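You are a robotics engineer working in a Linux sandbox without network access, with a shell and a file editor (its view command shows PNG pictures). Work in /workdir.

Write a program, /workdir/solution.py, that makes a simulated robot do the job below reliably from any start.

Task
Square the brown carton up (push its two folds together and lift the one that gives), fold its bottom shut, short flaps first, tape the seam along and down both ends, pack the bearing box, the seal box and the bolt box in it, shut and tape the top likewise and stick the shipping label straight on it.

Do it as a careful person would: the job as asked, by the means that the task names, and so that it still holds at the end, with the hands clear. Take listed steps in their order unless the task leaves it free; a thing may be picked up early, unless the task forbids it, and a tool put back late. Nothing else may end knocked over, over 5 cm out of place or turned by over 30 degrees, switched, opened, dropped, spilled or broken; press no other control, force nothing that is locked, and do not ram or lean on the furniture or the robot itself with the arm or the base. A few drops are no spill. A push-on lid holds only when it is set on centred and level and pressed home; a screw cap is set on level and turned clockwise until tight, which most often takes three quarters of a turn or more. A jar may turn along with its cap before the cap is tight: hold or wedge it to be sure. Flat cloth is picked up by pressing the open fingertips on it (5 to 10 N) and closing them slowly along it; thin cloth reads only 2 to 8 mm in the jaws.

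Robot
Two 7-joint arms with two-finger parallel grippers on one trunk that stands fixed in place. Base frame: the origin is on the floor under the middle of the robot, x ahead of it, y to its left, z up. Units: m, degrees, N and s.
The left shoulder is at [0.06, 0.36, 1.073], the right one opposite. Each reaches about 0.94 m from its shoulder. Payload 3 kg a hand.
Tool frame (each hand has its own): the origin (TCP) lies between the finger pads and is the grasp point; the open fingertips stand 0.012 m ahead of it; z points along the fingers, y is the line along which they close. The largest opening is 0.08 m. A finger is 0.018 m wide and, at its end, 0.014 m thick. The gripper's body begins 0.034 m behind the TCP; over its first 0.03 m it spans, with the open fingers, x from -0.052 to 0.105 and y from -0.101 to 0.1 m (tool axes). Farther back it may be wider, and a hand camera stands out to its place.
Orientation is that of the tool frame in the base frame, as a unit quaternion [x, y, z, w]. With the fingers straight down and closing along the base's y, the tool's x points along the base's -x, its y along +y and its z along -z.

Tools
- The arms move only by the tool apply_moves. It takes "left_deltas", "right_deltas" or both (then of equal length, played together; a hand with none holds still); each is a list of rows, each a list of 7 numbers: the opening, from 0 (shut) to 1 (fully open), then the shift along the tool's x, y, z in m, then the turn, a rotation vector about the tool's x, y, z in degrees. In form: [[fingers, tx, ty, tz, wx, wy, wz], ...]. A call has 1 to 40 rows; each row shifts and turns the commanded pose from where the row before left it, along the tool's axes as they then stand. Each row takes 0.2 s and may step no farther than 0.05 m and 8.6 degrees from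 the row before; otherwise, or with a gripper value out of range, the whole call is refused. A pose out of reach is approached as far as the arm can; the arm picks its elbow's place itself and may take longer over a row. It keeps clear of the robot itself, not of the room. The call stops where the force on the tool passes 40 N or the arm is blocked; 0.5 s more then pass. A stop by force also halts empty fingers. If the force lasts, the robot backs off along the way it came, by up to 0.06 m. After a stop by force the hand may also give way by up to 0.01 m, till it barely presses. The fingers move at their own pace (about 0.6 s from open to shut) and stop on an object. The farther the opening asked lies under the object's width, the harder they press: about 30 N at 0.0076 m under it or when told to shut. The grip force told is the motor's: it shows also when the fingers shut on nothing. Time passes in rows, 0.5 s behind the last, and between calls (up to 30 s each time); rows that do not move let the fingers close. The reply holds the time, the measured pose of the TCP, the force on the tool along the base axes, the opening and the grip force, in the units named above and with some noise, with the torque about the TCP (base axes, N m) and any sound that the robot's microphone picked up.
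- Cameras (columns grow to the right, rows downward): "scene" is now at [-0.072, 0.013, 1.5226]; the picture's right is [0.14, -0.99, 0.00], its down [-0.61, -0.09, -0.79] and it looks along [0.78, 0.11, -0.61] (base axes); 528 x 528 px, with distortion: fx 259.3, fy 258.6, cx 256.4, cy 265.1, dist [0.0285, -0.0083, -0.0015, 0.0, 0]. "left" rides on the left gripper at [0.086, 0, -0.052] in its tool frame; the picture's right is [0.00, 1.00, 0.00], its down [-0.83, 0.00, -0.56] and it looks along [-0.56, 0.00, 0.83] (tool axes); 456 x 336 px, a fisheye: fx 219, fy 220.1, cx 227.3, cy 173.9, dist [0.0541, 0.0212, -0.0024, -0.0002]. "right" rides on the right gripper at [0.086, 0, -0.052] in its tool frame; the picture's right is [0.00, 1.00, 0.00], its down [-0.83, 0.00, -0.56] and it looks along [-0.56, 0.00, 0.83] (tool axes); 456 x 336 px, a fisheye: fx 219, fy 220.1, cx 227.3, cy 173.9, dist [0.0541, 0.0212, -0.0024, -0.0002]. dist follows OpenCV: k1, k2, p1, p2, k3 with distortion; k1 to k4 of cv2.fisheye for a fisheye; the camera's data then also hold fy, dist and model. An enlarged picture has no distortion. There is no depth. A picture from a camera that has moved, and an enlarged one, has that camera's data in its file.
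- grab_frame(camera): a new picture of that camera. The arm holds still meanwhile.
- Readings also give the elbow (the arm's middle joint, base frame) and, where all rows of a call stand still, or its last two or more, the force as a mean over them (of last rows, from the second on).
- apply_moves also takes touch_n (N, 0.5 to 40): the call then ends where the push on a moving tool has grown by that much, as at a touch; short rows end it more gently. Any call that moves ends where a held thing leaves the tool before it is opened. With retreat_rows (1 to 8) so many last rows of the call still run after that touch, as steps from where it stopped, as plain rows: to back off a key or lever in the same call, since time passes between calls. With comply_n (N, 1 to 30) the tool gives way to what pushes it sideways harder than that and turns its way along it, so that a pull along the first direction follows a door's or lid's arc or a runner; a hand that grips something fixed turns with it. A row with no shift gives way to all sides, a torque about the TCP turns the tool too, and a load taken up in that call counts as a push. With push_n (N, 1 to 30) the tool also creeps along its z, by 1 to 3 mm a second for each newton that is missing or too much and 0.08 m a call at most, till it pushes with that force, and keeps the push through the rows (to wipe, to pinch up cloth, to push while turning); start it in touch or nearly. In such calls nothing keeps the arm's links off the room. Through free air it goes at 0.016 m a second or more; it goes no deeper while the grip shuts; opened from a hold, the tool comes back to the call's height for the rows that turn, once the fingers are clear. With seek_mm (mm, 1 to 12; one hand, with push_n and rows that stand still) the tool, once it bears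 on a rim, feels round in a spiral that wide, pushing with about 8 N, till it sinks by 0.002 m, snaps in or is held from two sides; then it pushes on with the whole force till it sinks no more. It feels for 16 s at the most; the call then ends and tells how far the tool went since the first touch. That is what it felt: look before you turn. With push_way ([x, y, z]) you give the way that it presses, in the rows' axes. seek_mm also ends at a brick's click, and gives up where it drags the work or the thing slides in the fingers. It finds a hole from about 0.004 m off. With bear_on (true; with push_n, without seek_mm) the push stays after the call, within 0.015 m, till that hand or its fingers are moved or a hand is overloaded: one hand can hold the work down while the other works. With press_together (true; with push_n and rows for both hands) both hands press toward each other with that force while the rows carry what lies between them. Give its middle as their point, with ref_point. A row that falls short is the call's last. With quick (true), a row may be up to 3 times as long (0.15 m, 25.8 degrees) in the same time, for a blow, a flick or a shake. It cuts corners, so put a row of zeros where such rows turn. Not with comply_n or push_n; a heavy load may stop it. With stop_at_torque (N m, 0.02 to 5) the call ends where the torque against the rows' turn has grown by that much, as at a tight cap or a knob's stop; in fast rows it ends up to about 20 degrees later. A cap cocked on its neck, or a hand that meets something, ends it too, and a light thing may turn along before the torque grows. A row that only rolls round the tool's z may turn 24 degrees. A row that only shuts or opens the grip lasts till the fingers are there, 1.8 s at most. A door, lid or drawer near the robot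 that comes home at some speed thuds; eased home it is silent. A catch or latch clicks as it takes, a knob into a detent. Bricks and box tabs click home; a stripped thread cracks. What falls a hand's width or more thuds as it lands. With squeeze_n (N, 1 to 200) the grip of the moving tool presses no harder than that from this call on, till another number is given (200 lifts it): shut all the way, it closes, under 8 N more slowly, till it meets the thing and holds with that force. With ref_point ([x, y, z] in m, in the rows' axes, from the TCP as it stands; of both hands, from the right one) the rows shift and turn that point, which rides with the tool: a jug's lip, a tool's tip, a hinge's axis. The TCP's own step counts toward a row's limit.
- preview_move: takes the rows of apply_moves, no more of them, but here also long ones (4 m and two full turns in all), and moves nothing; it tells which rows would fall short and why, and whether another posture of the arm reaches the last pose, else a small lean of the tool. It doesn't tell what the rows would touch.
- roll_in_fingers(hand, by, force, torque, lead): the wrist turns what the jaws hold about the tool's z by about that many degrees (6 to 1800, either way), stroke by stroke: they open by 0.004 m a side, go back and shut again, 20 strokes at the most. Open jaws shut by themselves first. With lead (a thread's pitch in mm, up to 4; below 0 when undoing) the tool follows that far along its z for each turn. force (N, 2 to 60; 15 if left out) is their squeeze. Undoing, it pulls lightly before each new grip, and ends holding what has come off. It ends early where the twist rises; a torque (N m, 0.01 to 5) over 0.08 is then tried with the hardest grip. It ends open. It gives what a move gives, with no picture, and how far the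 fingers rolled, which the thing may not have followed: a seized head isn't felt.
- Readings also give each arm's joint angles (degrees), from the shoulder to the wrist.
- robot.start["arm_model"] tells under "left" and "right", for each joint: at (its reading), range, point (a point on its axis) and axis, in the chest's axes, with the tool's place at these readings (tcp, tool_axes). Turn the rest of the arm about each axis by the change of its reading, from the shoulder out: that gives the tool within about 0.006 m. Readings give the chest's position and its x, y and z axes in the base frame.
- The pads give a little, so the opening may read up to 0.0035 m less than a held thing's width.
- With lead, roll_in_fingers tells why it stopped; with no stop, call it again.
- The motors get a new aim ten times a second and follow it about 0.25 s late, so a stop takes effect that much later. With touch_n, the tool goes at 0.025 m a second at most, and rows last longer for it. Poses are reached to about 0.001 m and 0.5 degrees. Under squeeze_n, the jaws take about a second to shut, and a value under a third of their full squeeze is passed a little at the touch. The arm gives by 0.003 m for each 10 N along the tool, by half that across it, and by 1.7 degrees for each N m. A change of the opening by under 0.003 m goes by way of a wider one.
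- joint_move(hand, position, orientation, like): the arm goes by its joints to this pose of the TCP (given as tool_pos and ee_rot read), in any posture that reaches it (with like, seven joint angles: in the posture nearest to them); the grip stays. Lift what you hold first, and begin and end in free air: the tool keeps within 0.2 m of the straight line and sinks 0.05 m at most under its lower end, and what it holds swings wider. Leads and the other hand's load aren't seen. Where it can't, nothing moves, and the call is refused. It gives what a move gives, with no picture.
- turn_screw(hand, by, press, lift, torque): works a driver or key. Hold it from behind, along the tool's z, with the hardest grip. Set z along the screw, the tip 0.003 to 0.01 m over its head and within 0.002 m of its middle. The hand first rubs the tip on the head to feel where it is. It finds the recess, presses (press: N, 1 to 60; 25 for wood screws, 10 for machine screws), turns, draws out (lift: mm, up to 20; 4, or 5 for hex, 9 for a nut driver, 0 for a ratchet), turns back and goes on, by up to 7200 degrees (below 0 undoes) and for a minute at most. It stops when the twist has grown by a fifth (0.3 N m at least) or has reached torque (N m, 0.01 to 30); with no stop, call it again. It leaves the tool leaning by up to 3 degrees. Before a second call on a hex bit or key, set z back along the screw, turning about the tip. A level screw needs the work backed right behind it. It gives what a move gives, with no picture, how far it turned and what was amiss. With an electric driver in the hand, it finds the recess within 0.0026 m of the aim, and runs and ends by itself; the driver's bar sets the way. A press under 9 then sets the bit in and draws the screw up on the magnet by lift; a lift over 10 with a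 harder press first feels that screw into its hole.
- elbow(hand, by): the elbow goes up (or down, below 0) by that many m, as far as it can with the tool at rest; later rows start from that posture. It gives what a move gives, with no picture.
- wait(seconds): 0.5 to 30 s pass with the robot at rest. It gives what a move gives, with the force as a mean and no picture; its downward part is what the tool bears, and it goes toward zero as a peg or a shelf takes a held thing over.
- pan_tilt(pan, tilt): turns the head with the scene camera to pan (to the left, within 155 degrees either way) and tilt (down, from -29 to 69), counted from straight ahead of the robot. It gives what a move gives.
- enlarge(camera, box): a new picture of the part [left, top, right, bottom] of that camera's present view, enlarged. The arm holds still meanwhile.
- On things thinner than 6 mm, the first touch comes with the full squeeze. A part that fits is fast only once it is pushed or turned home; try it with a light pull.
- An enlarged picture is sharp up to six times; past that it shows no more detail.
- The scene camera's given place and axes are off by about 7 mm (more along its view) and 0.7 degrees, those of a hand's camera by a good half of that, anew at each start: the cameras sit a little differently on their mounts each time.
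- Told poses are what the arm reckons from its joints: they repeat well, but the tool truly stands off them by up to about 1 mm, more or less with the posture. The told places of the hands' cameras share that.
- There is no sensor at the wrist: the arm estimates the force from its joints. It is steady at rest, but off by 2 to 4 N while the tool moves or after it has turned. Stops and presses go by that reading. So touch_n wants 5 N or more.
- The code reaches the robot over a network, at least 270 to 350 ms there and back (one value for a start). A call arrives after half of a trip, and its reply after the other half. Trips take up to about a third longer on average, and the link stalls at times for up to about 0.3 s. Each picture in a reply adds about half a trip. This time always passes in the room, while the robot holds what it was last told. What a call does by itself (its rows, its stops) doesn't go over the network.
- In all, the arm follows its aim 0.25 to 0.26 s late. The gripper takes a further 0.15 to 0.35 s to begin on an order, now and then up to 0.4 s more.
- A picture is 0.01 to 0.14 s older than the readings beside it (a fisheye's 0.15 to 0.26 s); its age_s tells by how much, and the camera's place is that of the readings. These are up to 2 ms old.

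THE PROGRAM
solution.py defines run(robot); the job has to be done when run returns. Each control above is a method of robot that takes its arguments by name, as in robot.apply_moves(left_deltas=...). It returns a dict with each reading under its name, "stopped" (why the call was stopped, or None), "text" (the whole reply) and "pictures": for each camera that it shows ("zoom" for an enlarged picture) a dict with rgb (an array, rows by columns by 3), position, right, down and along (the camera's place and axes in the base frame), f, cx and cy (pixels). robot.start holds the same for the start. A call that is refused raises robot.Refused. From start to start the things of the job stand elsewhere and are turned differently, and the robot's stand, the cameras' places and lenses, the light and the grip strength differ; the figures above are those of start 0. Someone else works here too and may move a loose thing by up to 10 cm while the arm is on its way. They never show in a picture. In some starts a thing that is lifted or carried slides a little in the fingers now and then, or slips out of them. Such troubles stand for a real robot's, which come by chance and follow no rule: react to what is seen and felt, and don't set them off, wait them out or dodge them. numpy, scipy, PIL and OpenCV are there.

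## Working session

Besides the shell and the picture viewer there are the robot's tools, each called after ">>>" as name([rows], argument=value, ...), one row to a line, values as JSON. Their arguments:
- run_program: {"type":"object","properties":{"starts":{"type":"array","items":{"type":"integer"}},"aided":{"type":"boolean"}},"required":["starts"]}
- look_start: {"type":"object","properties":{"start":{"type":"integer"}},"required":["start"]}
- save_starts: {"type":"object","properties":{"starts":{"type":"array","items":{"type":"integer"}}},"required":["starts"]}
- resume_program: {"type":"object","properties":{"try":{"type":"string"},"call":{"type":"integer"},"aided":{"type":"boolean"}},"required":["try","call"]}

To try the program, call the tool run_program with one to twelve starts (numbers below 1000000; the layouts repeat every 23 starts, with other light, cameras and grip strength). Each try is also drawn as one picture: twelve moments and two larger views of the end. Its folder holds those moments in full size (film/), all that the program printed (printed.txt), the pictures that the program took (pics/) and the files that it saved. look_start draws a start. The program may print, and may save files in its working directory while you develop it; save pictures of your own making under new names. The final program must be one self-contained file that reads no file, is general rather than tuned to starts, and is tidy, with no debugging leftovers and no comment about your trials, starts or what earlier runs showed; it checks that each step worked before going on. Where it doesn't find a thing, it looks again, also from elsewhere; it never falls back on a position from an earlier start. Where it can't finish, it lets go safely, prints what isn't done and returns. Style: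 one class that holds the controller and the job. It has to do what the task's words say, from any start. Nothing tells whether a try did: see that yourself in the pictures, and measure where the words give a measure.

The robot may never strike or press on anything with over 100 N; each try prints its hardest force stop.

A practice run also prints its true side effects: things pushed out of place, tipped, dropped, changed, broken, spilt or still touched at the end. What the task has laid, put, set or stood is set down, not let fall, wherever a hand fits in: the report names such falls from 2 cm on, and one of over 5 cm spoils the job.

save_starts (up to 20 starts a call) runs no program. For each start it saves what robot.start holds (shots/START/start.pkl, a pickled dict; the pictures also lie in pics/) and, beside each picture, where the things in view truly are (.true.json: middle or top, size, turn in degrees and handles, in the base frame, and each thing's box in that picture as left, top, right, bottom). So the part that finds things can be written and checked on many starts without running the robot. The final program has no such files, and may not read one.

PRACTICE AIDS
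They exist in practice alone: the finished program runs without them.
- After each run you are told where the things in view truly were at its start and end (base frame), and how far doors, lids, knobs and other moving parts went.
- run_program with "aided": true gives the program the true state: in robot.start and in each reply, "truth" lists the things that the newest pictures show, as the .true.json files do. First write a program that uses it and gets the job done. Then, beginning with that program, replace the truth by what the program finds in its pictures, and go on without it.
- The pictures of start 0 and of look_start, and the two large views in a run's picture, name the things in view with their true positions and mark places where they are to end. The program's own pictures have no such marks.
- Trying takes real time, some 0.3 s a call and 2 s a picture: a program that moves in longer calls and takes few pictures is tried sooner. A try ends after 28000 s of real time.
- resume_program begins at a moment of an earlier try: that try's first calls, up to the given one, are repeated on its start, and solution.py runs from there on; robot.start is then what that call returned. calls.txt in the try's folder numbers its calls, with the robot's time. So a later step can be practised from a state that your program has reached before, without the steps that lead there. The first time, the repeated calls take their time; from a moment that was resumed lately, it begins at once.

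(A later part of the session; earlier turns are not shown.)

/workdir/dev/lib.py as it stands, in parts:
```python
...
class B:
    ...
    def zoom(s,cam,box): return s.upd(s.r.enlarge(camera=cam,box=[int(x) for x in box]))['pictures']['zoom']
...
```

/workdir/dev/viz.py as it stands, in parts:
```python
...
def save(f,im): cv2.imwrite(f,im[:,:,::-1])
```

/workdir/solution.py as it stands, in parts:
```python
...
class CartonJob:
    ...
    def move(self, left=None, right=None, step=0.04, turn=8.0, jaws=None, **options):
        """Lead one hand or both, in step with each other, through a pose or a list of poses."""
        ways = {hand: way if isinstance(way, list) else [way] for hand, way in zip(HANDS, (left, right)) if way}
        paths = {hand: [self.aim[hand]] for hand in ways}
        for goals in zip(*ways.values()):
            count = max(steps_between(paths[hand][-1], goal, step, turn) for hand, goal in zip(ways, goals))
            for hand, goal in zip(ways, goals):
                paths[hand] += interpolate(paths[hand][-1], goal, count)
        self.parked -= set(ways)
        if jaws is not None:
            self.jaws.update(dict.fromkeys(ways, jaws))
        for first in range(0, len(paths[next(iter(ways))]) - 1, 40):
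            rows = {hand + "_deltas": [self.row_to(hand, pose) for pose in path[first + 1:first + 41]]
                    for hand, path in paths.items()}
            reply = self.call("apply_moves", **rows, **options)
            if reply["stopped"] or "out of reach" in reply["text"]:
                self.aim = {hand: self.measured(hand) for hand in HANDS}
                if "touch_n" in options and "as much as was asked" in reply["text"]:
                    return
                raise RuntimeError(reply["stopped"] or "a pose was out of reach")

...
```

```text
truly, at the start (base frame, m): bearing box middle [0.65, 0.34, 0.752], turned -93.0 degrees; brown carton inside top [0.685, 0.06, 0.818], turned -90.0 degrees; seal box middle [0.66, 0.24, 0.75], turned -86.0 degrees; bolt box middle [0.91, 0.175, 0.757], turned -93.0 degrees; shipping label middle [0.815, 0.335, 0.815], turned -90.0 degrees; brown carton back bottom flap middle [0.641, -0.09, 0.751], turned to 0.0 degrees (shut 90.0, open 0.0); brown carton front bottom flap middle [0.641, 0.06, 0.742], turned to 0.0 degrees (shut 90.0, open 0.0); brown carton left bottom flap middle [0.645, 0.09, 0.748], turned to 0.0 degrees (shut 90.0, open 0.0); brown carton back wall middle [0.73, -0.09, 0.751], turned to 178.0 degrees (shut 90.0, open 0.0); brown carton left wall middle [0.73, 0.09, 0.748], turned to 2.0 degrees (shut 90.0, open 0.0); brown carton back top flap middle [0.819, -0.09, 0.751], turned to 0.0 degrees (shut 90.0, open 0.0)
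truly, at the end (base frame, m): brown carton middle [0.623, -0.13, 0.793], turned 150.0 degrees; shipping label middle [0.676, -0.033, 0.845], turned -120.0 degrees; brown carton left top flap middle [0.718, -0.098, 0.839], turned to 89.7 degrees (shut 90.0, open 0.0); brown carton front top flap middle [0.643, -0.097, 0.843], turned to 90.0 degrees (shut 90.0, open 0.0); brown carton right top flap middle [0.601, -0.026, 0.839], turned to 89.7 degrees (shut 90.0, open 0.0); brown carton back top flap middle [0.676, -0.027, 0.843], turned to 90.0 degrees (shut 90.0, open 0.0); brown carton left wall middle [0.752, -0.115, 0.792], turned to 87.5 degrees (shut 90.0, open 0.0); brown carton right wall middle [0.567, -0.008, 0.792], turned to 87.5 degrees (shut 90.0, open 0.0); brown carton back wall middle [0.695, 0.006, 0.792], turned to 92.5 degrees (shut 90.0, open 0.0); blue tape gun middle [0.754, -0.356, 0.769], turned 11.0 degrees
truly, parts that move: brown carton back bottom flap turns from 90 (shut) to 0 (open) degrees: 0 at the start, 0 to 90.3 on the way, 89.9 at the end; brown carton front bottom flap turns from 90 (shut) to 0 (open) degrees: 0 at the start, 0 to 90.4 on the way, 89.9 at the end; brown carton left bottom flap turns from 90 (shut) to 0 (open) degrees: 0 at the start, 0 to 105.4 on the way, 89.7 at the end; brown carton back wall turns from 90 (shut) to 0 (open) degrees: 178 at the start, 45 to 178 on the way, 92.5 at the end; brown carton left wall turns from 90 (shut) to 0 (open) degrees: 2 at the start, 2 to 135 on the way, 87.5 at the end; brown carton back top flap turns from 90 (shut) to 0 (open) degrees: 0 at the start, -77.3 to 90.3 on the way, 90 at the end; brown carton right bottom flap turns from 90 (shut) to 0 (open) degrees: -0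 at the start, -0 to 109.7 on the way, 89.7 at the end; brown carton left top flap turns from 90 (shut) to 0 (open) degrees: 0 at the start, -74.7 to 106.8 on the way, 89.7 at the end
The carton is packed, taped and labelled.

start 126: the program ran to its end; ended at 1179 s after 528 calls; force stops 0; side effects: none; picture: runs/072_start126/film.png
truly, at the start (base frame, m): bearing box middle [0.65, 0.34, 0.752], turned -93.0 degrees; brown carton inside top [0.685, 0.06, 0.818], turned -90.0 degrees; seal box middle [0.66, 0.24, 0.75], turned -86.0 degrees; bolt box middle [0.91, 0.175, 0.757], turned -93.0 degrees; shipping label middle [0.815, 0.335, 0.815], turned -90.0 degrees; brown carton back bottom flap middle [0.641, -0.09, 0.751], turned to 0.0 degrees (shut 90.0, open 0.0); brown carton right bottom flap middle [0.645, -0.12, 0.744], turned to -0.0 degrees (shut 90.0, open 0.0); brown carton back wall middle [0.73, -0.09, 0.751], turned to 178.0 degrees (shut 90.0, open 0.0); brown carton front bottom flap middle [0.641, 0.06, 0.742], turned to 0.0 degrees (shut 90.0, open 0.0); brown carton left bottom flap middle [0.645, 0.09, 0.748], turned to 0.0 degrees (shut 90.0, open 0.0); brown carton back top flap middle [0.819, -0.09, 0.751], turned to 0.0 degrees (shut 90.0, open 0.0); brown carton left wall middle [0.73, 0.09, 0.748], turned to 2.0 degrees (shut 90.0, open 0.0); blue tape gun middle [0.754, -0.356, 0.769], turned 10.0 degrees; brown carton front top flap middle [0.819, 0.06, 0.742], turned to 0.0 degrees (shut 90.0, open 0.0); brown carton left top flap middle [0.815, 0.09, 0.748], turned to 0.0 degrees (shut 90.0, open 0.0)
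truly, at the end (base frame, m): brown carton middle [0.622, -0.131, 0.793], turned 149.0 degrees; shipping label middle [0.676, -0.033, 0.845], turned -120.0 degrees; brown carton left top flap middle [0.717, -0.099, 0.839], turned to 89.7 degrees (shut 90.0, open 0.0); brown carton front top flap middle [0.641, -0.098, 0.843], turned to 89.9 degrees (shut 90.0, open 0.0); brown carton right top flap middle [0.6, -0.027, 0.839], turned to 89.7 degrees (shut 90.0, open 0.0); brown carton back top flap middle [0.675, -0.028, 0.843], turned to 90.0 degrees (shut 90.0, open 0.0); brown carton left wall middle [0.75, -0.117, 0.792], turned to 87.5 degrees (shut 90.0, open 0.0); brown carton right wall middle [0.566, -0.008, 0.792], turned to 87.5 degrees (shut 90.0, open 0.0); brown carton back wall middle [0.695, 0.005, 0.792], turned to 92.5 degrees (shut 90.0, open 0.0); blue tape gun middle [0.755, -0.357, 0.769], turned 11.0 degrees
truly, parts that move: brown carton back bottom flap turns from 90 (shut) to 0 (open) degrees: 0 at the start, -0.1 to 90.3 on the way, 89.9 at the end; brown carton right bottom flap turns from 90 (shut) to 0 (open) degrees: -0 at the start, -0 to 110.1 on the way, 89.7 at the end; brown carton back wall turns from 90 (shut) to 0 (open) degrees: 178 at the start, 45 to 178 on the way, 92.5 at the end; brown carton front bottom flap turns from 90 (shut) to 0 (open) degrees: 0 at the start, -0.1 to 90.4 on the way, 89.9 at the end; brown carton left bottom flap turns from 90 (shut) to 0 (open) degrees: 0 at the start, 0 to 110.4 on the way, 89.7 at the end; brown carton back top flap turns from 90 (shut) to 0 (open) degrees: 0 at the start, -78.6 to 90.2 on the way, 90 at the end; brown carton left wall turns from 90 (shut) to 0 (open) degrees: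 2 at the start, 2 to 135 on the way, 87.5 at the end; brown carton front top flap turns from 90 (shut) to 0 (open) degrees: 0 at the start, -78.5 to 90.4 on the way, 89.9 at the end
The carton is packed, taped and labelled.
```

```bash
cd /workdir; cp solution.py /tmp/bak/solution_072.py; cp -r src /tmp/bak/src072; ls runs/072_start115/pics | grep png | tr '\n' ' ' | sed 's/.png//g' | cut -c900-1600; echo; awk '$2>960 && $2<1200' runs/072_start115/calls.txt | tr '\n' ';' | sed 's/apply_moves/am/g; s/ s / /g'; ls runs/072_start115/film
```

```text
ight 457_zoom 465_left 466_right 470_zoom 486_right 488_right 491_right 497_zoom 508_right 516_right 525_right 528_right 533_zoom 585_left 586_right 588_left 589_right 592_left 593_right 597_left 598_right 601_left 602_right 610_left 611_right 613_left 614_right 617_left 618_right 621_left 622_right 625_left 626_right 634_left 635_right 638_left 639_right 642_left 643_right 646_left 647_right 650_left 651_right 659_left 660_right 662_left 663_right 666_left 667_right 670_left 671_right 674_left 675_right 684_left 685_right 687_left 688_right 691_left 692_right 695_left 696_right 699_left 700_right 708_left 709_right 711_left 712_right 715_left 716_right 719_left 720_right 723_left 724_right 7

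435 961.8 am;436 962.1 grab_frame;437 966.4 joint_move;438 966.8 grab_frame;439 970.3 joint_move;440 972.0 am;441 972.3 grab_frame;442 974.6 am;443 976.2 am;444 978.4 am;445 987.2 am;446 987.5 enlarge;447 995.5 am;448 997.5 am;449 1000.1 am;450 1001.5 am;451 1002.8 am;452 1004.4 am;453 1005.8 am;454 1009.1 joint_move;455 1010.3 am;456 1013.7 joint_move;457 1014.0 grab_frame;458 1018.2 joint_move;459 1020.2 am;460 1025.1 am;461 1026.9 am;462 1030.2 joint_move;463 1031.8 am;464 1035.1 joint_move;465 1035.4 grab_frame;466 1039.8 joint_move;467 1041.6 am;468 1046.5 am;469 1048.3 am;470 1051.5 joint_move;471 1053.1 am;472 1056.7 joint_move;473 1057.0 grab_frame;474 1059.8 joint_move;475 1061.5 am;476 1061.8 grab_frame;477 1064.0 am;478 1065.8 am;479 1067.3 am;480 1075.0 am;481 1075.3 enlarge;482 1076.6 am;483 1079.2 am;484 1080.8 am;485 1085.6 am;486 1094.5 am;487 1098.7 am;488 1100.0 elbow;489 1101.1 am;490 1102.1 am;491 1103.1 am;492 1104.1 am;493 1105.2 am;494 1113.2 am;495 1118.2 am;496 1120.0 am;497 1128.9 am;498 1137.8 am;499 1141.8 am;500 1150.6 am;501 1152.4 am;502 1153.4 am;503 1154.5 am;504 1155.5 am;505 1156.5 am;506 1157.6 am;507 1158.6 am;508 1159.6 am;509 1160.7 am;510 1161.7 am;511 1162.7 am;512 1163.8 am;513 1164.9 am;514 1165.9 am;515 1167.0 am;516 1168.0 am;517 1169.1 am;518 1177.9 am;519 1180.2 am;520 1181.4 am;521 1183.6 am;522 1185.3 am;523 1186.3 am;524 1187.9 am;525 1189.3 am;526 1191.0 am;527 1192.8 am;528 1195.5 joint_move;529 1198.9 joint_move;00_0s.png
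01_36s.png
02_100s.png
03_146s.png
04_222s.png
05_367s.png
06_506s.png
07_781s.png
08_930s.png
09_1099s.png
10_1352s.png
11_1513s.png
```

View /workdir/runs/072_start115/film.png

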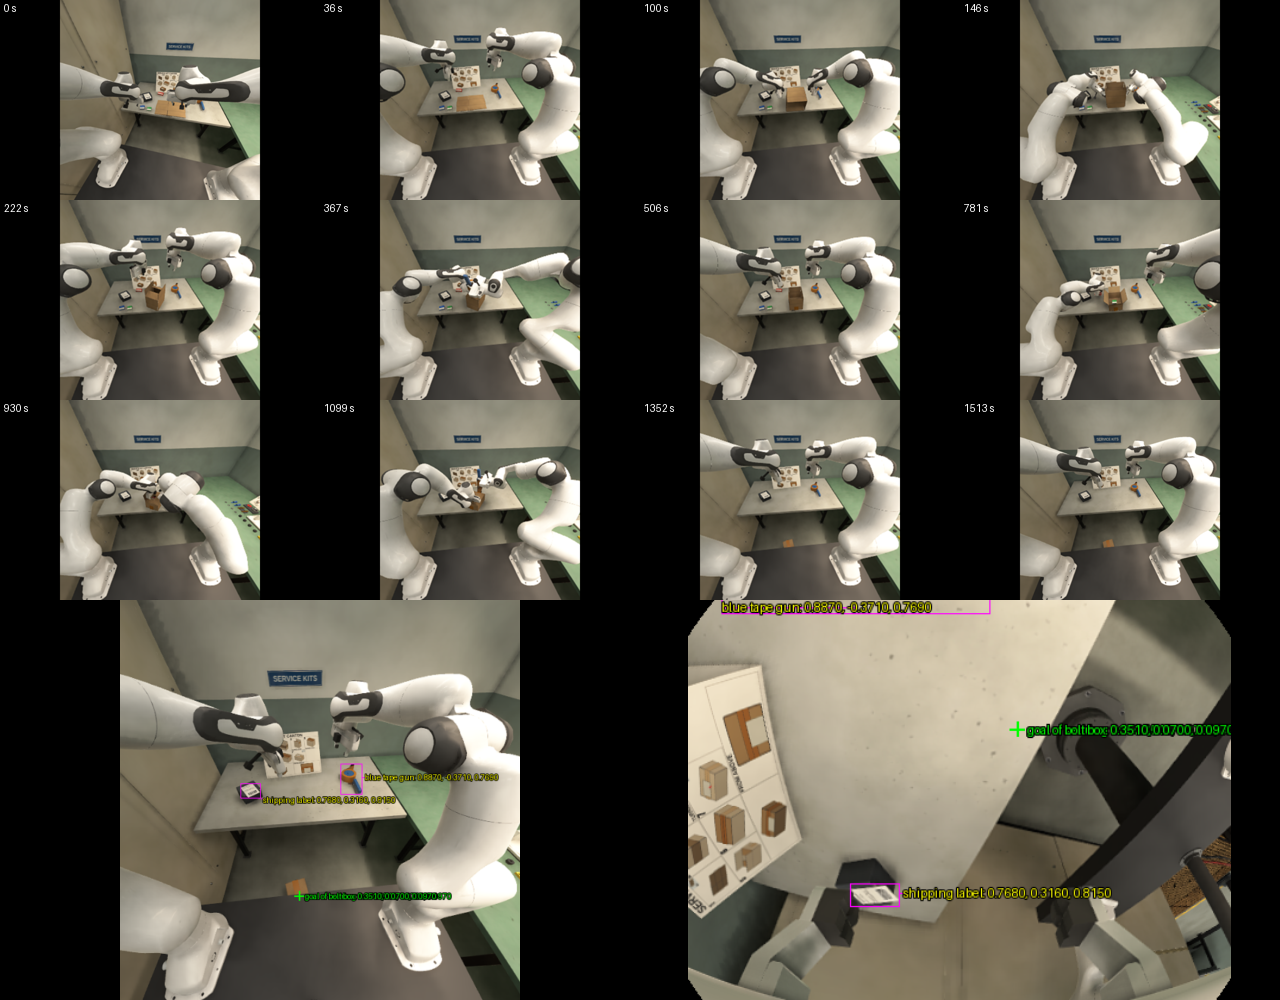

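```bash
cd /workdir && python3 - <<'E'
from PIL import Image
import glob
z=sorted(glob.glob('runs/072_start115/pics/*zoom.png')); print([f[-12:-9] for f in z])
fs=['runs/072_start115/pics/%s.png'%n for n in ('497_zoom','533_zoom','528_right','508_right','525_right')]+['runs/072_start115/film/09_1099s.png']
W=Image.new('RGB',(500*3,500*2))
for i,f in enumerate(fs):
    im=Image.open(f)
    if 'film' in f: im=im.crop((170,160,370,360)).resize((500,500),Image.LANCZOS)
    im.thumbnail((500,500)); W.paste(im,(500*(i%3),500*(i//3)))
W.save('/tmp/m.png')
E
```

```text
['010', '032', '050', '070', '085', '103', '118', '133', '161', '239', '263', '277', '288', '302', '326', '351', '406', '420', '431', '444', '457', '470', '497', '533']
```

View /tmp/m.png

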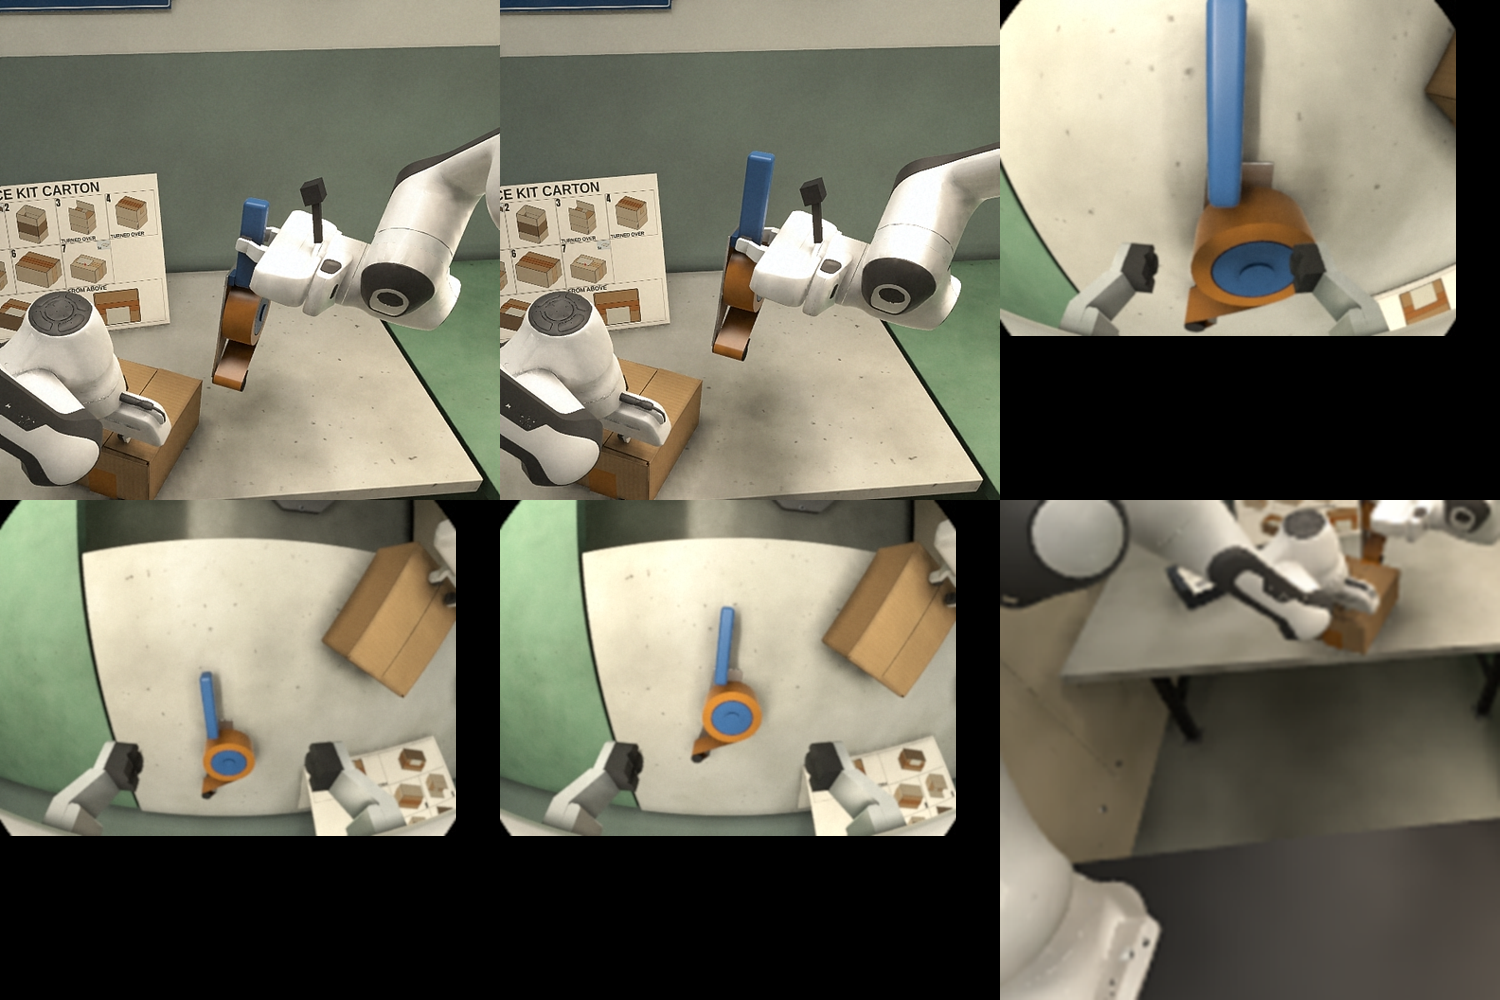

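```bash
cd /workdir && python3 - <<'E'
L=[l.split() for l in open('runs/072_start115/calls.txt')]
L=[(int(l[0]),float(l[1]),l[3]) for l in L if l[0].isdigit()]
el=[i for i,l in enumerate(L) if l[2]=='elbow']
for e in el:
    s=max(i for i in range(e) if L[i][2]=='enlarge')
    print(' '.join(f'{L[i][0]}:{L[i][1]-L[i-1][1]:.1f}{"" if L[i][2][0]=="a" else L[i][2][0]}' for i in range(s,s+58))); print()
E
cat > solution.py <<'E'
import numpy as np
def run(robot):
    s = robot.start
    for k in ('t','left_tool_pos','right_tool_pos','right_ee_rot','left_force','right_force','right_opening'): print(k, s[k])
    for r in (robot.enlarge(camera='scene', box=[170,170,350,350]), robot.grab_frame(camera='right'), robot.grab_frame(camera='left')):
        tr = r['truth']
        for t in (tr['things'] if isinstance(tr, dict) else tr):
            if t['name'] in ('blue tape gun', 'brown carton'): print({k: v for k, v in t.items() if k != 'box'})
E
```

```text
132:0.3e 133:1.3 134:2.5 135:1.6 136:1.2 137:1.1 138:1.0 139:1.0 140:1.1 141:1.0 142:1.0 143:4.8 144:8.9 145:4.0 146:1.8e 147:1.1 148:1.0 149:1.2 150:1.0 151:1.1 152:1.0 153:1.0 154:1.1 155:1.0 156:7.9 157:5.0 158:1.8 159:8.9 160:8.9 161:4.1 162:8.8 163:1.4 164:1.1 165:1.0 166:1.0 167:1.1 168:1.0 169:1.0 170:1.1 171:1.0 172:1.0 173:4.7 174:8.8 175:2.1 176:1.8 177:1.8 178:1.9 179:1.8 180:1.4 181:1.3 182:8.8 183:1.5 184:1.2 185:2.4 186:1.5 187:2.2 188:2.6j 189:3.4j

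481:0.3e 482:1.3 483:2.6 484:1.6 485:4.8 486:8.9 487:4.2 488:1.3e 489:1.1 490:1.0 491:1.0 492:1.0 493:1.1 494:8.0 495:5.0 496:1.8 497:8.9 498:8.9 499:4.0 500:8.8 501:1.8 502:1.0 503:1.1 504:1.0 505:1.0 506:1.1 507:1.0 508:1.0 509:1.1 510:1.0 511:1.0 512:1.1 513:1.1 514:1.0 515:1.1 516:1.0 517:1.1 518:8.8 519:2.3 520:1.2 521:2.2 522:1.7 523:1.0 524:1.6 525:1.4 526:1.7 527:1.8 528:2.7j 529:3.4j 530:1.4 531:0.4g 532:0.5g 533:4.1 534:0.3g 535:0.6g 536:3.9 537:2.2 538:0.4g
```

>>> resume_program(try="072_start115", call=495, aided=true)

```text
start 115: the program ran to its end; ended at 1120 s after 3 calls; force stops 0; side effects: pk bolts on the floor; pk gun is still touched; picture: runs/073_start115/film.png
truly, at the start (base frame, m): brown carton middle [0.674, 0.072, 0.742], turned -89.0 degrees; bearing box middle [0.608, 0.34, 0.752], turned -78.0 degrees; brown carton inside top [0.63, 0.071, 0.818], turned -89.0 degrees; seal box middle [0.603, 0.251, 0.75], turned -85.0 degrees; bolt box middle [0.924, 0.163, 0.757], turned -101.0 degrees; shipping label middle [0.768, 0.316, 0.815], turned -56.0 degrees; brown carton back bottom flap middle [0.589, -0.08, 0.751], turned to 0.0 degrees (shut 90.0, open 0.0); brown carton left bottom flap middle [0.589, 0.1, 0.748], turned to 0.0 degrees (shut 90.0, open 0.0); brown carton front bottom flap middle [0.585, 0.07, 0.742], turned to 0.0 degrees (shut 90.0, open 0.0); brown carton back wall middle [0.678, -0.078, 0.751], turned to 178.0 degrees (shut 90.0, open 0.0); brown carton left wall middle [0.674, 0.102, 0.748], turned to 2.0 degrees (shut 90.0, open 0.0)
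truly, at the end (base frame, m): shipping label middle [0.768, 0.316, 0.815], turned -56.0 degrees; blue tape gun middle [0.706, -0.084, 0.973], turned 77.0 degrees; label feeder middle [0.79, 0.33, 0.777], turned -56.0 degrees; leaflet middle [1.096, 0.048, 0.873], turned -84.0 degrees
truly, parts that move: brown carton back bottom flap turns from 90 (shut) to 0 (open) degrees: 0 at the start, 0 to 90.3 on the way, 90 at the end; brown carton left bottom flap turns from 90 (shut) to 0 (open) degrees: 0 at the start, 0 to 108.3 on the way, 89.7 at the end; brown carton front bottom flap turns from 90 (shut) to 0 (open) degrees: 0 at the start, 0 to 90.4 on the way, 90 at the end; brown carton back wall turns from 90 (shut) to 0 (open) degrees: 178 at the start, 45 to 178 on the way, 92.5 at the end; brown carton left wall turns from 90 (shut) to 0 (open) degrees: 2 at the start, 2 to 135 on the way, 87.5 at the end; brown carton back top flap turns from 90 (shut) to 0 (open) degrees: 0 at the start, -78 to 90.1 on the way, 90.1 at the end; brown carton left top flap turns from 90 (shut) to 0 (open) degrees: 0 at the start, -75.8 to 107.2 on the way, 90 at the end
t 1118.2
left_tool_pos [0.7018, 0.0089, 0.8827]
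right_tool_pos [0.6883, -0.0784, 1.0374]
right_ee_rot [0.575, 0.327, 0.651, -0.372]
left_force [2.2, 0.5, 0.7]
right_force [2.2, 1.6, -5.2]
right_opening 0.022
{'name': 'brown carton', 'centre': [0.369, -0.004, 0.052], 'size': [0.21, 0.101, 0.004], 'yaw': 13.0, 'tilt': 90, 'foot_top_z': [0.002, 0.103]}
{'name': 'blue tape gun', 'centre': [0.706, -0.084, 0.973], 'size': [0.307, 0.125, 0.058], 'yaw': 78.0, 'tilt': 91, 'foot_top_z': [0.819, 1.127], 'handles': [[0.69, -0.077, 1.067]]}
{'name': 'brown carton', 'centre': [0.369, -0.004, 0.052], 'size': [0.21, 0.101, 0.004], 'yaw': 13.0, 'tilt': 90, 'foot_top_z': [0.002, 0.103]}
{'name': 'blue tape gun', 'centre': [0.706, -0.084, 0.973], 'size': [0.307, 0.125, 0.058], 'yaw': 78.0, 'tilt': 91, 'foot_top_z': [0.819, 1.127], 'handles': [[0.69, -0.077, 1.067]]}
{'name': 'blue tape gun', 'centre': [0.706, -0.084, 0.973], 'size': [0.307, 0.125, 0.058], 'yaw': 77.0, 'tilt': 91, 'foot_top_z': [0.819, 1.127], 'handles': [[0.69, -0.077, 1.067]]}
```

```bash
cd /workdir && ls runs/073_start115/pics | grep png | tail -4; python3 - <<'E'
import glob,re
import numpy as np
# number of presses until the tape takes, in the final-build runs
for d in sorted(glob.glob('runs/07[02]_start*')):
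    L=[l.split() for l in open(d+'/calls.txt')]
    L=[(int(l[0]),float(l[1]),l[3]) for l in L if l[0].isdigit()]
    out=[]
    for e in [i for i,l in enumerate(L) if l[2]=='elbow']:
        s=max(i for i in range(e) if L[i][2]=='enlarge'); dt=[L[i][1]-L[i-1][1] for i in range(s,min(s+70,len(L)))]
        a=e-s-3-3; k=e-s+1; b=0
        while dt[k]<3: k+=1; b+=1
        k+=7; c=0
        while dt[k]<3: k+=1; c+=1
        out.append((a,b,c))
    print(d[-3:],out,end=' | ')
E
```

```text
551_zoom.png
552_right.png
553_left.png
100 [(8, 10, 11), (9, 11, 10)] | 101 [(9, 10, 10), (10, 11, 10)] | 102 [(6, 10, 11)] | 103 [(9, 10, 11), (9, 10, 9)] | t92 [(8, 10, 11), (9, 11, 9)] | t93 [(8, 9, 10), (8, 9, 9)] | t94 [(6, 9, 11)] | t95 [(7, 9, 11), (11, 11, 13)] | t96 [(7, 9, 11), (7, 10, 10)] | t97 [(8, 9, 11), (9, 9, 10)] | t98 [(7, 8, 9), (10, 12, 11)] | t99 [(9, 10, 10), (11, 12, 11)] | 115 [(8, 9, 10), (1, 5, 17)] | 116 [(8, 9, 11), (8, 10, 10)] | 117 [(7, 9, 10), (7, 9, 10)] | 118 [(7, 10, 11), (8, 10, 10)] | 119 [(9, 10, 11), (10, 11, 10)] | 120 [(8, 10, 11)] | 121 [(9, 10, 11), (8, 9, 10)] | 122 [(10, 11, 11)] | 123 [(8, 9, 10), (8, 10, 10)] | 124 [(9, 10, 11), (10, 11, 10)] | 125 [(7, 10, 11), (10, 11, 9)] | 126 [(6, 9, 9), (9, 8, 8)] | 
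```

```bash
cd /workdir && python3 - <<'E'
from PIL import Image
import glob
fs=sorted(glob.glob('runs/073_start115/pics/*.png'))[-3:]
W=Image.new('RGB',(500*3,500))
for i,f in enumerate(fs):
    im=Image.open(f); im.thumbnail((500,500)); W.paste(im,(500*(i%3),0))
W.save('/tmp/m.png')
E
sed -n 140,260p src/c_vision.py
```

```text
    red, green, blue = np.moveaxis(log_colours(view["rgb"]) - grey, 2, 0)
    pale = ramp(np.maximum(np.abs(red - green), np.abs(blue - green)), 0.25, 0.12)
    bench = pale * (np.abs(green - np.percentile([0, *on_bench(view, green)], 60) + 0.03) < 0.3)
    level = cv2.GaussianBlur(bench * green, (0, 0), 25) / (cv2.GaussianBlur(bench, (0, 0), 25) + 1e-4)
    white = ramp(green - level, 0.12, 0.28) * pale
    hues = (ramp(blue - red, 0.25, 0.55), ramp(green - np.maximum(red, blue), 0.15, 0.35),
            ramp(2 * (red - green) - (red - blue), 0.25, 0.55))
    board = ramp(red - blue, 0.22, 0.4)
    return {"carton": board, "not carton": 1 - board,
            "lying carton": filled(board, 11), "standing carton": filled(board, 41),
            "tape gun": hues[0], "label": without_print(white),
            **{name: without_print(np.maximum(hue, 0.7 * white)) for name, hue in zip(BOXES, hues)}}


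def first_hit(origin, points, solids):
    """Where the sight line to each point first meets a solid, as a share of the way to the point."""
    nearest = np.full(points.shape[:-1], np.inf)
    for middle, axes, half in solids:
        start, way = (origin - middle) @ axes, (points - origin) @ axes + 1e-12
        low, high = (-half - start) / way, (half - start) / way
        enter, leave = np.minimum(low, high).max(axis=-1), np.maximum(low, high).min(axis=-1)
        nearest = np.where((enter < leave) & (enter > 0), np.minimum(nearest, enter), nearest)
    return nearest


def in_sight(view, points):
    seen = sample(view["field"], project(view, points)) > 0.99
    seen[seen] = first_hit(view["position"], points[seen], view["screens"]) > 1
    return seen


def edge_marks(solids, spacing):
    """Marks along the edges of solids: each mark's solid, its place in half sizes, and its edge's axis."""
    marks = []
    for index, (_, _, half) in enumerate(solids):
        for axis in range(3):
            count = int(2 * half[axis] / spacing)
            marks += [(index, (*corner[:axis], (2 * k + 1) / count - 1, *corner[axis:]), axis)
                      for corner in itertools.product((1, -1), repeat=2) for k in range(count)]
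    return [np.array(column) for column in zip(*marks)]


def marked_points(solids, owners, places):
    middles, axes, halves = (np.array(column)[owners] for column in zip(*solids))
    return middles + np.einsum("nij,nj->ni", axes, places * halves)


def outline(view, solids, marks):
    """The marks on the solids' outline in a view, their pixels, the outward normals there and the metres a pixel."""
    def covered(rays):
        return np.isfinite(first_hit(view["position"], rays, solids))

    owners, places, directions = marks
    points = marked_points(solids, owners, places)
    along = np.array([axes for _, axes, _ in solids])[owners, :, directions]
    aside = np.cross(along, points - view["position"]) * 0.001
    left, right = covered(points + aside), covered(points - aside)
    aside[left] *= -1
    clear_cut = covered(points - aside * 16) & ~covered(points + aside * 16)
    chosen = np.flatnonzero((left != right) & clear_cut & in_sight(view, points))
    points = points[chosen]
    pixels = project(view, points)
    tangents = project(view, points + along[chosen] * 0.001) - pixels
    normals = tangents[:, ::-1] * (1, -1) / (np.linalg.norm(tangents, axis=1, keepdims=True) + 1e-9)
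    normals *= np.sign((normals * (project(view, points + aside[chosen]) - pixels)).sum(axis=1))[:, None]
    return chosen, pixels, normals, np.linalg.norm(points - view["position"], axis=1) / view["focal"][0]


def find_edges(view, colour, pixels, normals, reach):
    """How far out along each normal a colour ends, in pixels, and whether it ends there at all."""
    offsets = np.arange(-reach - 3, reach + 3.1, 0.5)
    lines = [pixels[:, None] + normals[:, None] * offsets[:, None] + normals[:, None, ::-1] * (slide, -slide)
             for slide in (-1.5, 0, 1.5)]
    share, rgb = (np.mean([sample(view[layer], line) for line in lines], axis=0) for layer in (colour, "rgb"))
    drop, contrast = share[:, :-8] - share[:, 8:], np.linalg.norm(rgb[:, 3:-5] - rgb[:, 5:-3], axis=2)
    offsets = offsets[4:-4]
    best = np.argmax(drop * np.exp(-0.5 * (offsets / reach) ** 2), axis=1)
    contrast *= np.abs(offsets - offsets[best][:, None]) <= 2
    weights = np.maximum(contrast - 0.6 * contrast.max(axis=1, keepdims=True), 0) + 1e-9
    return weights @ offsets / weights.sum(axis=1), drop[np.arange(len(best)), best] > 0.35


def fit_outline(scene, colour, guess, spread, reaches=(0.016, 0.01, 0.006, 0.004, 0.003, 0.003), spacing=0.008):
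    """Lay a shape's outline on the edges of a colour; scene(*values) gives the views and the shape.

    `spread` is how far each value may be off its guess.  Gives the values, and the share of the
    outline that then lies on an edge.
    """
    guess, spread = np.array(guess, float), np.array(spread, float)
    marks, change, agreement = edge_marks(scene(*guess)[1], spacing), np.zeros(len(guess)), 0.0
    for reach in reaches:
        views, solids = scene(*guess + change * spread)
        nudged = [scene(*guess + (change + nudge) * spread) for nudge in np.eye(len(guess)) * 0.01]
        slopes, misses, total = [], [], 0
        for index, view in enumerate(views):
            chosen, pixels, normals, sizes = outline(view, solids, marks)
            if len(chosen):
                offsets, found = find_edges(view, colour, pixels, normals, max(2, round(reach / np.median(sizes))))
                moved = [project(others[index], marked_points(shape, marks[0][chosen], marks[1][chosen])) - pixels
                         for others, shape in nudged]
                slopes += list(np.einsum("knj,nj,n->nk", moved, normals, sizes)[found] / 0.01)
                misses += list((offsets * sizes)[found])
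                total += len(chosen)
        if len(misses) < 10:
            return guess, 0.0
        slopes, misses, step = np.array(slopes), np.array(misses), np.zeros(len(guess))
        for scale in np.geomspace(reach, max(reach / 5, 0.001), 8):
            weighted = slopes.T / (scale ** 2 + (misses - slopes @ step) ** 2)
            step = np.linalg.solve(weighted @ slopes + np.eye(len(guess)), weighted @ misses - change)
        change += step
        agreement = np.sum(np.abs(misses - slopes @ step) < 0.0025) / total
    return guess + change * spread, agreement


def search(views, colour, solids, heights, bearings, span=BENCH_SPAN, farthest=BENCH_DEPTH[1]):
    """The place and bearing at which a colour best fills the solids' footprint at all `heights`, and only that."""
    layers = []
    for view, height in itertools.product(views, heights):
        points = bench_grid(height, span)
        layers.append(np.where(in_sight(view, points), sample(view[colour], project(view, points)), np.nan))
    corners = np.array([[middle + axes @ (half * (a, b, 0)) for a, b in ((1, 1), (1, -1), (-1, -1), (-1, 1))]
```

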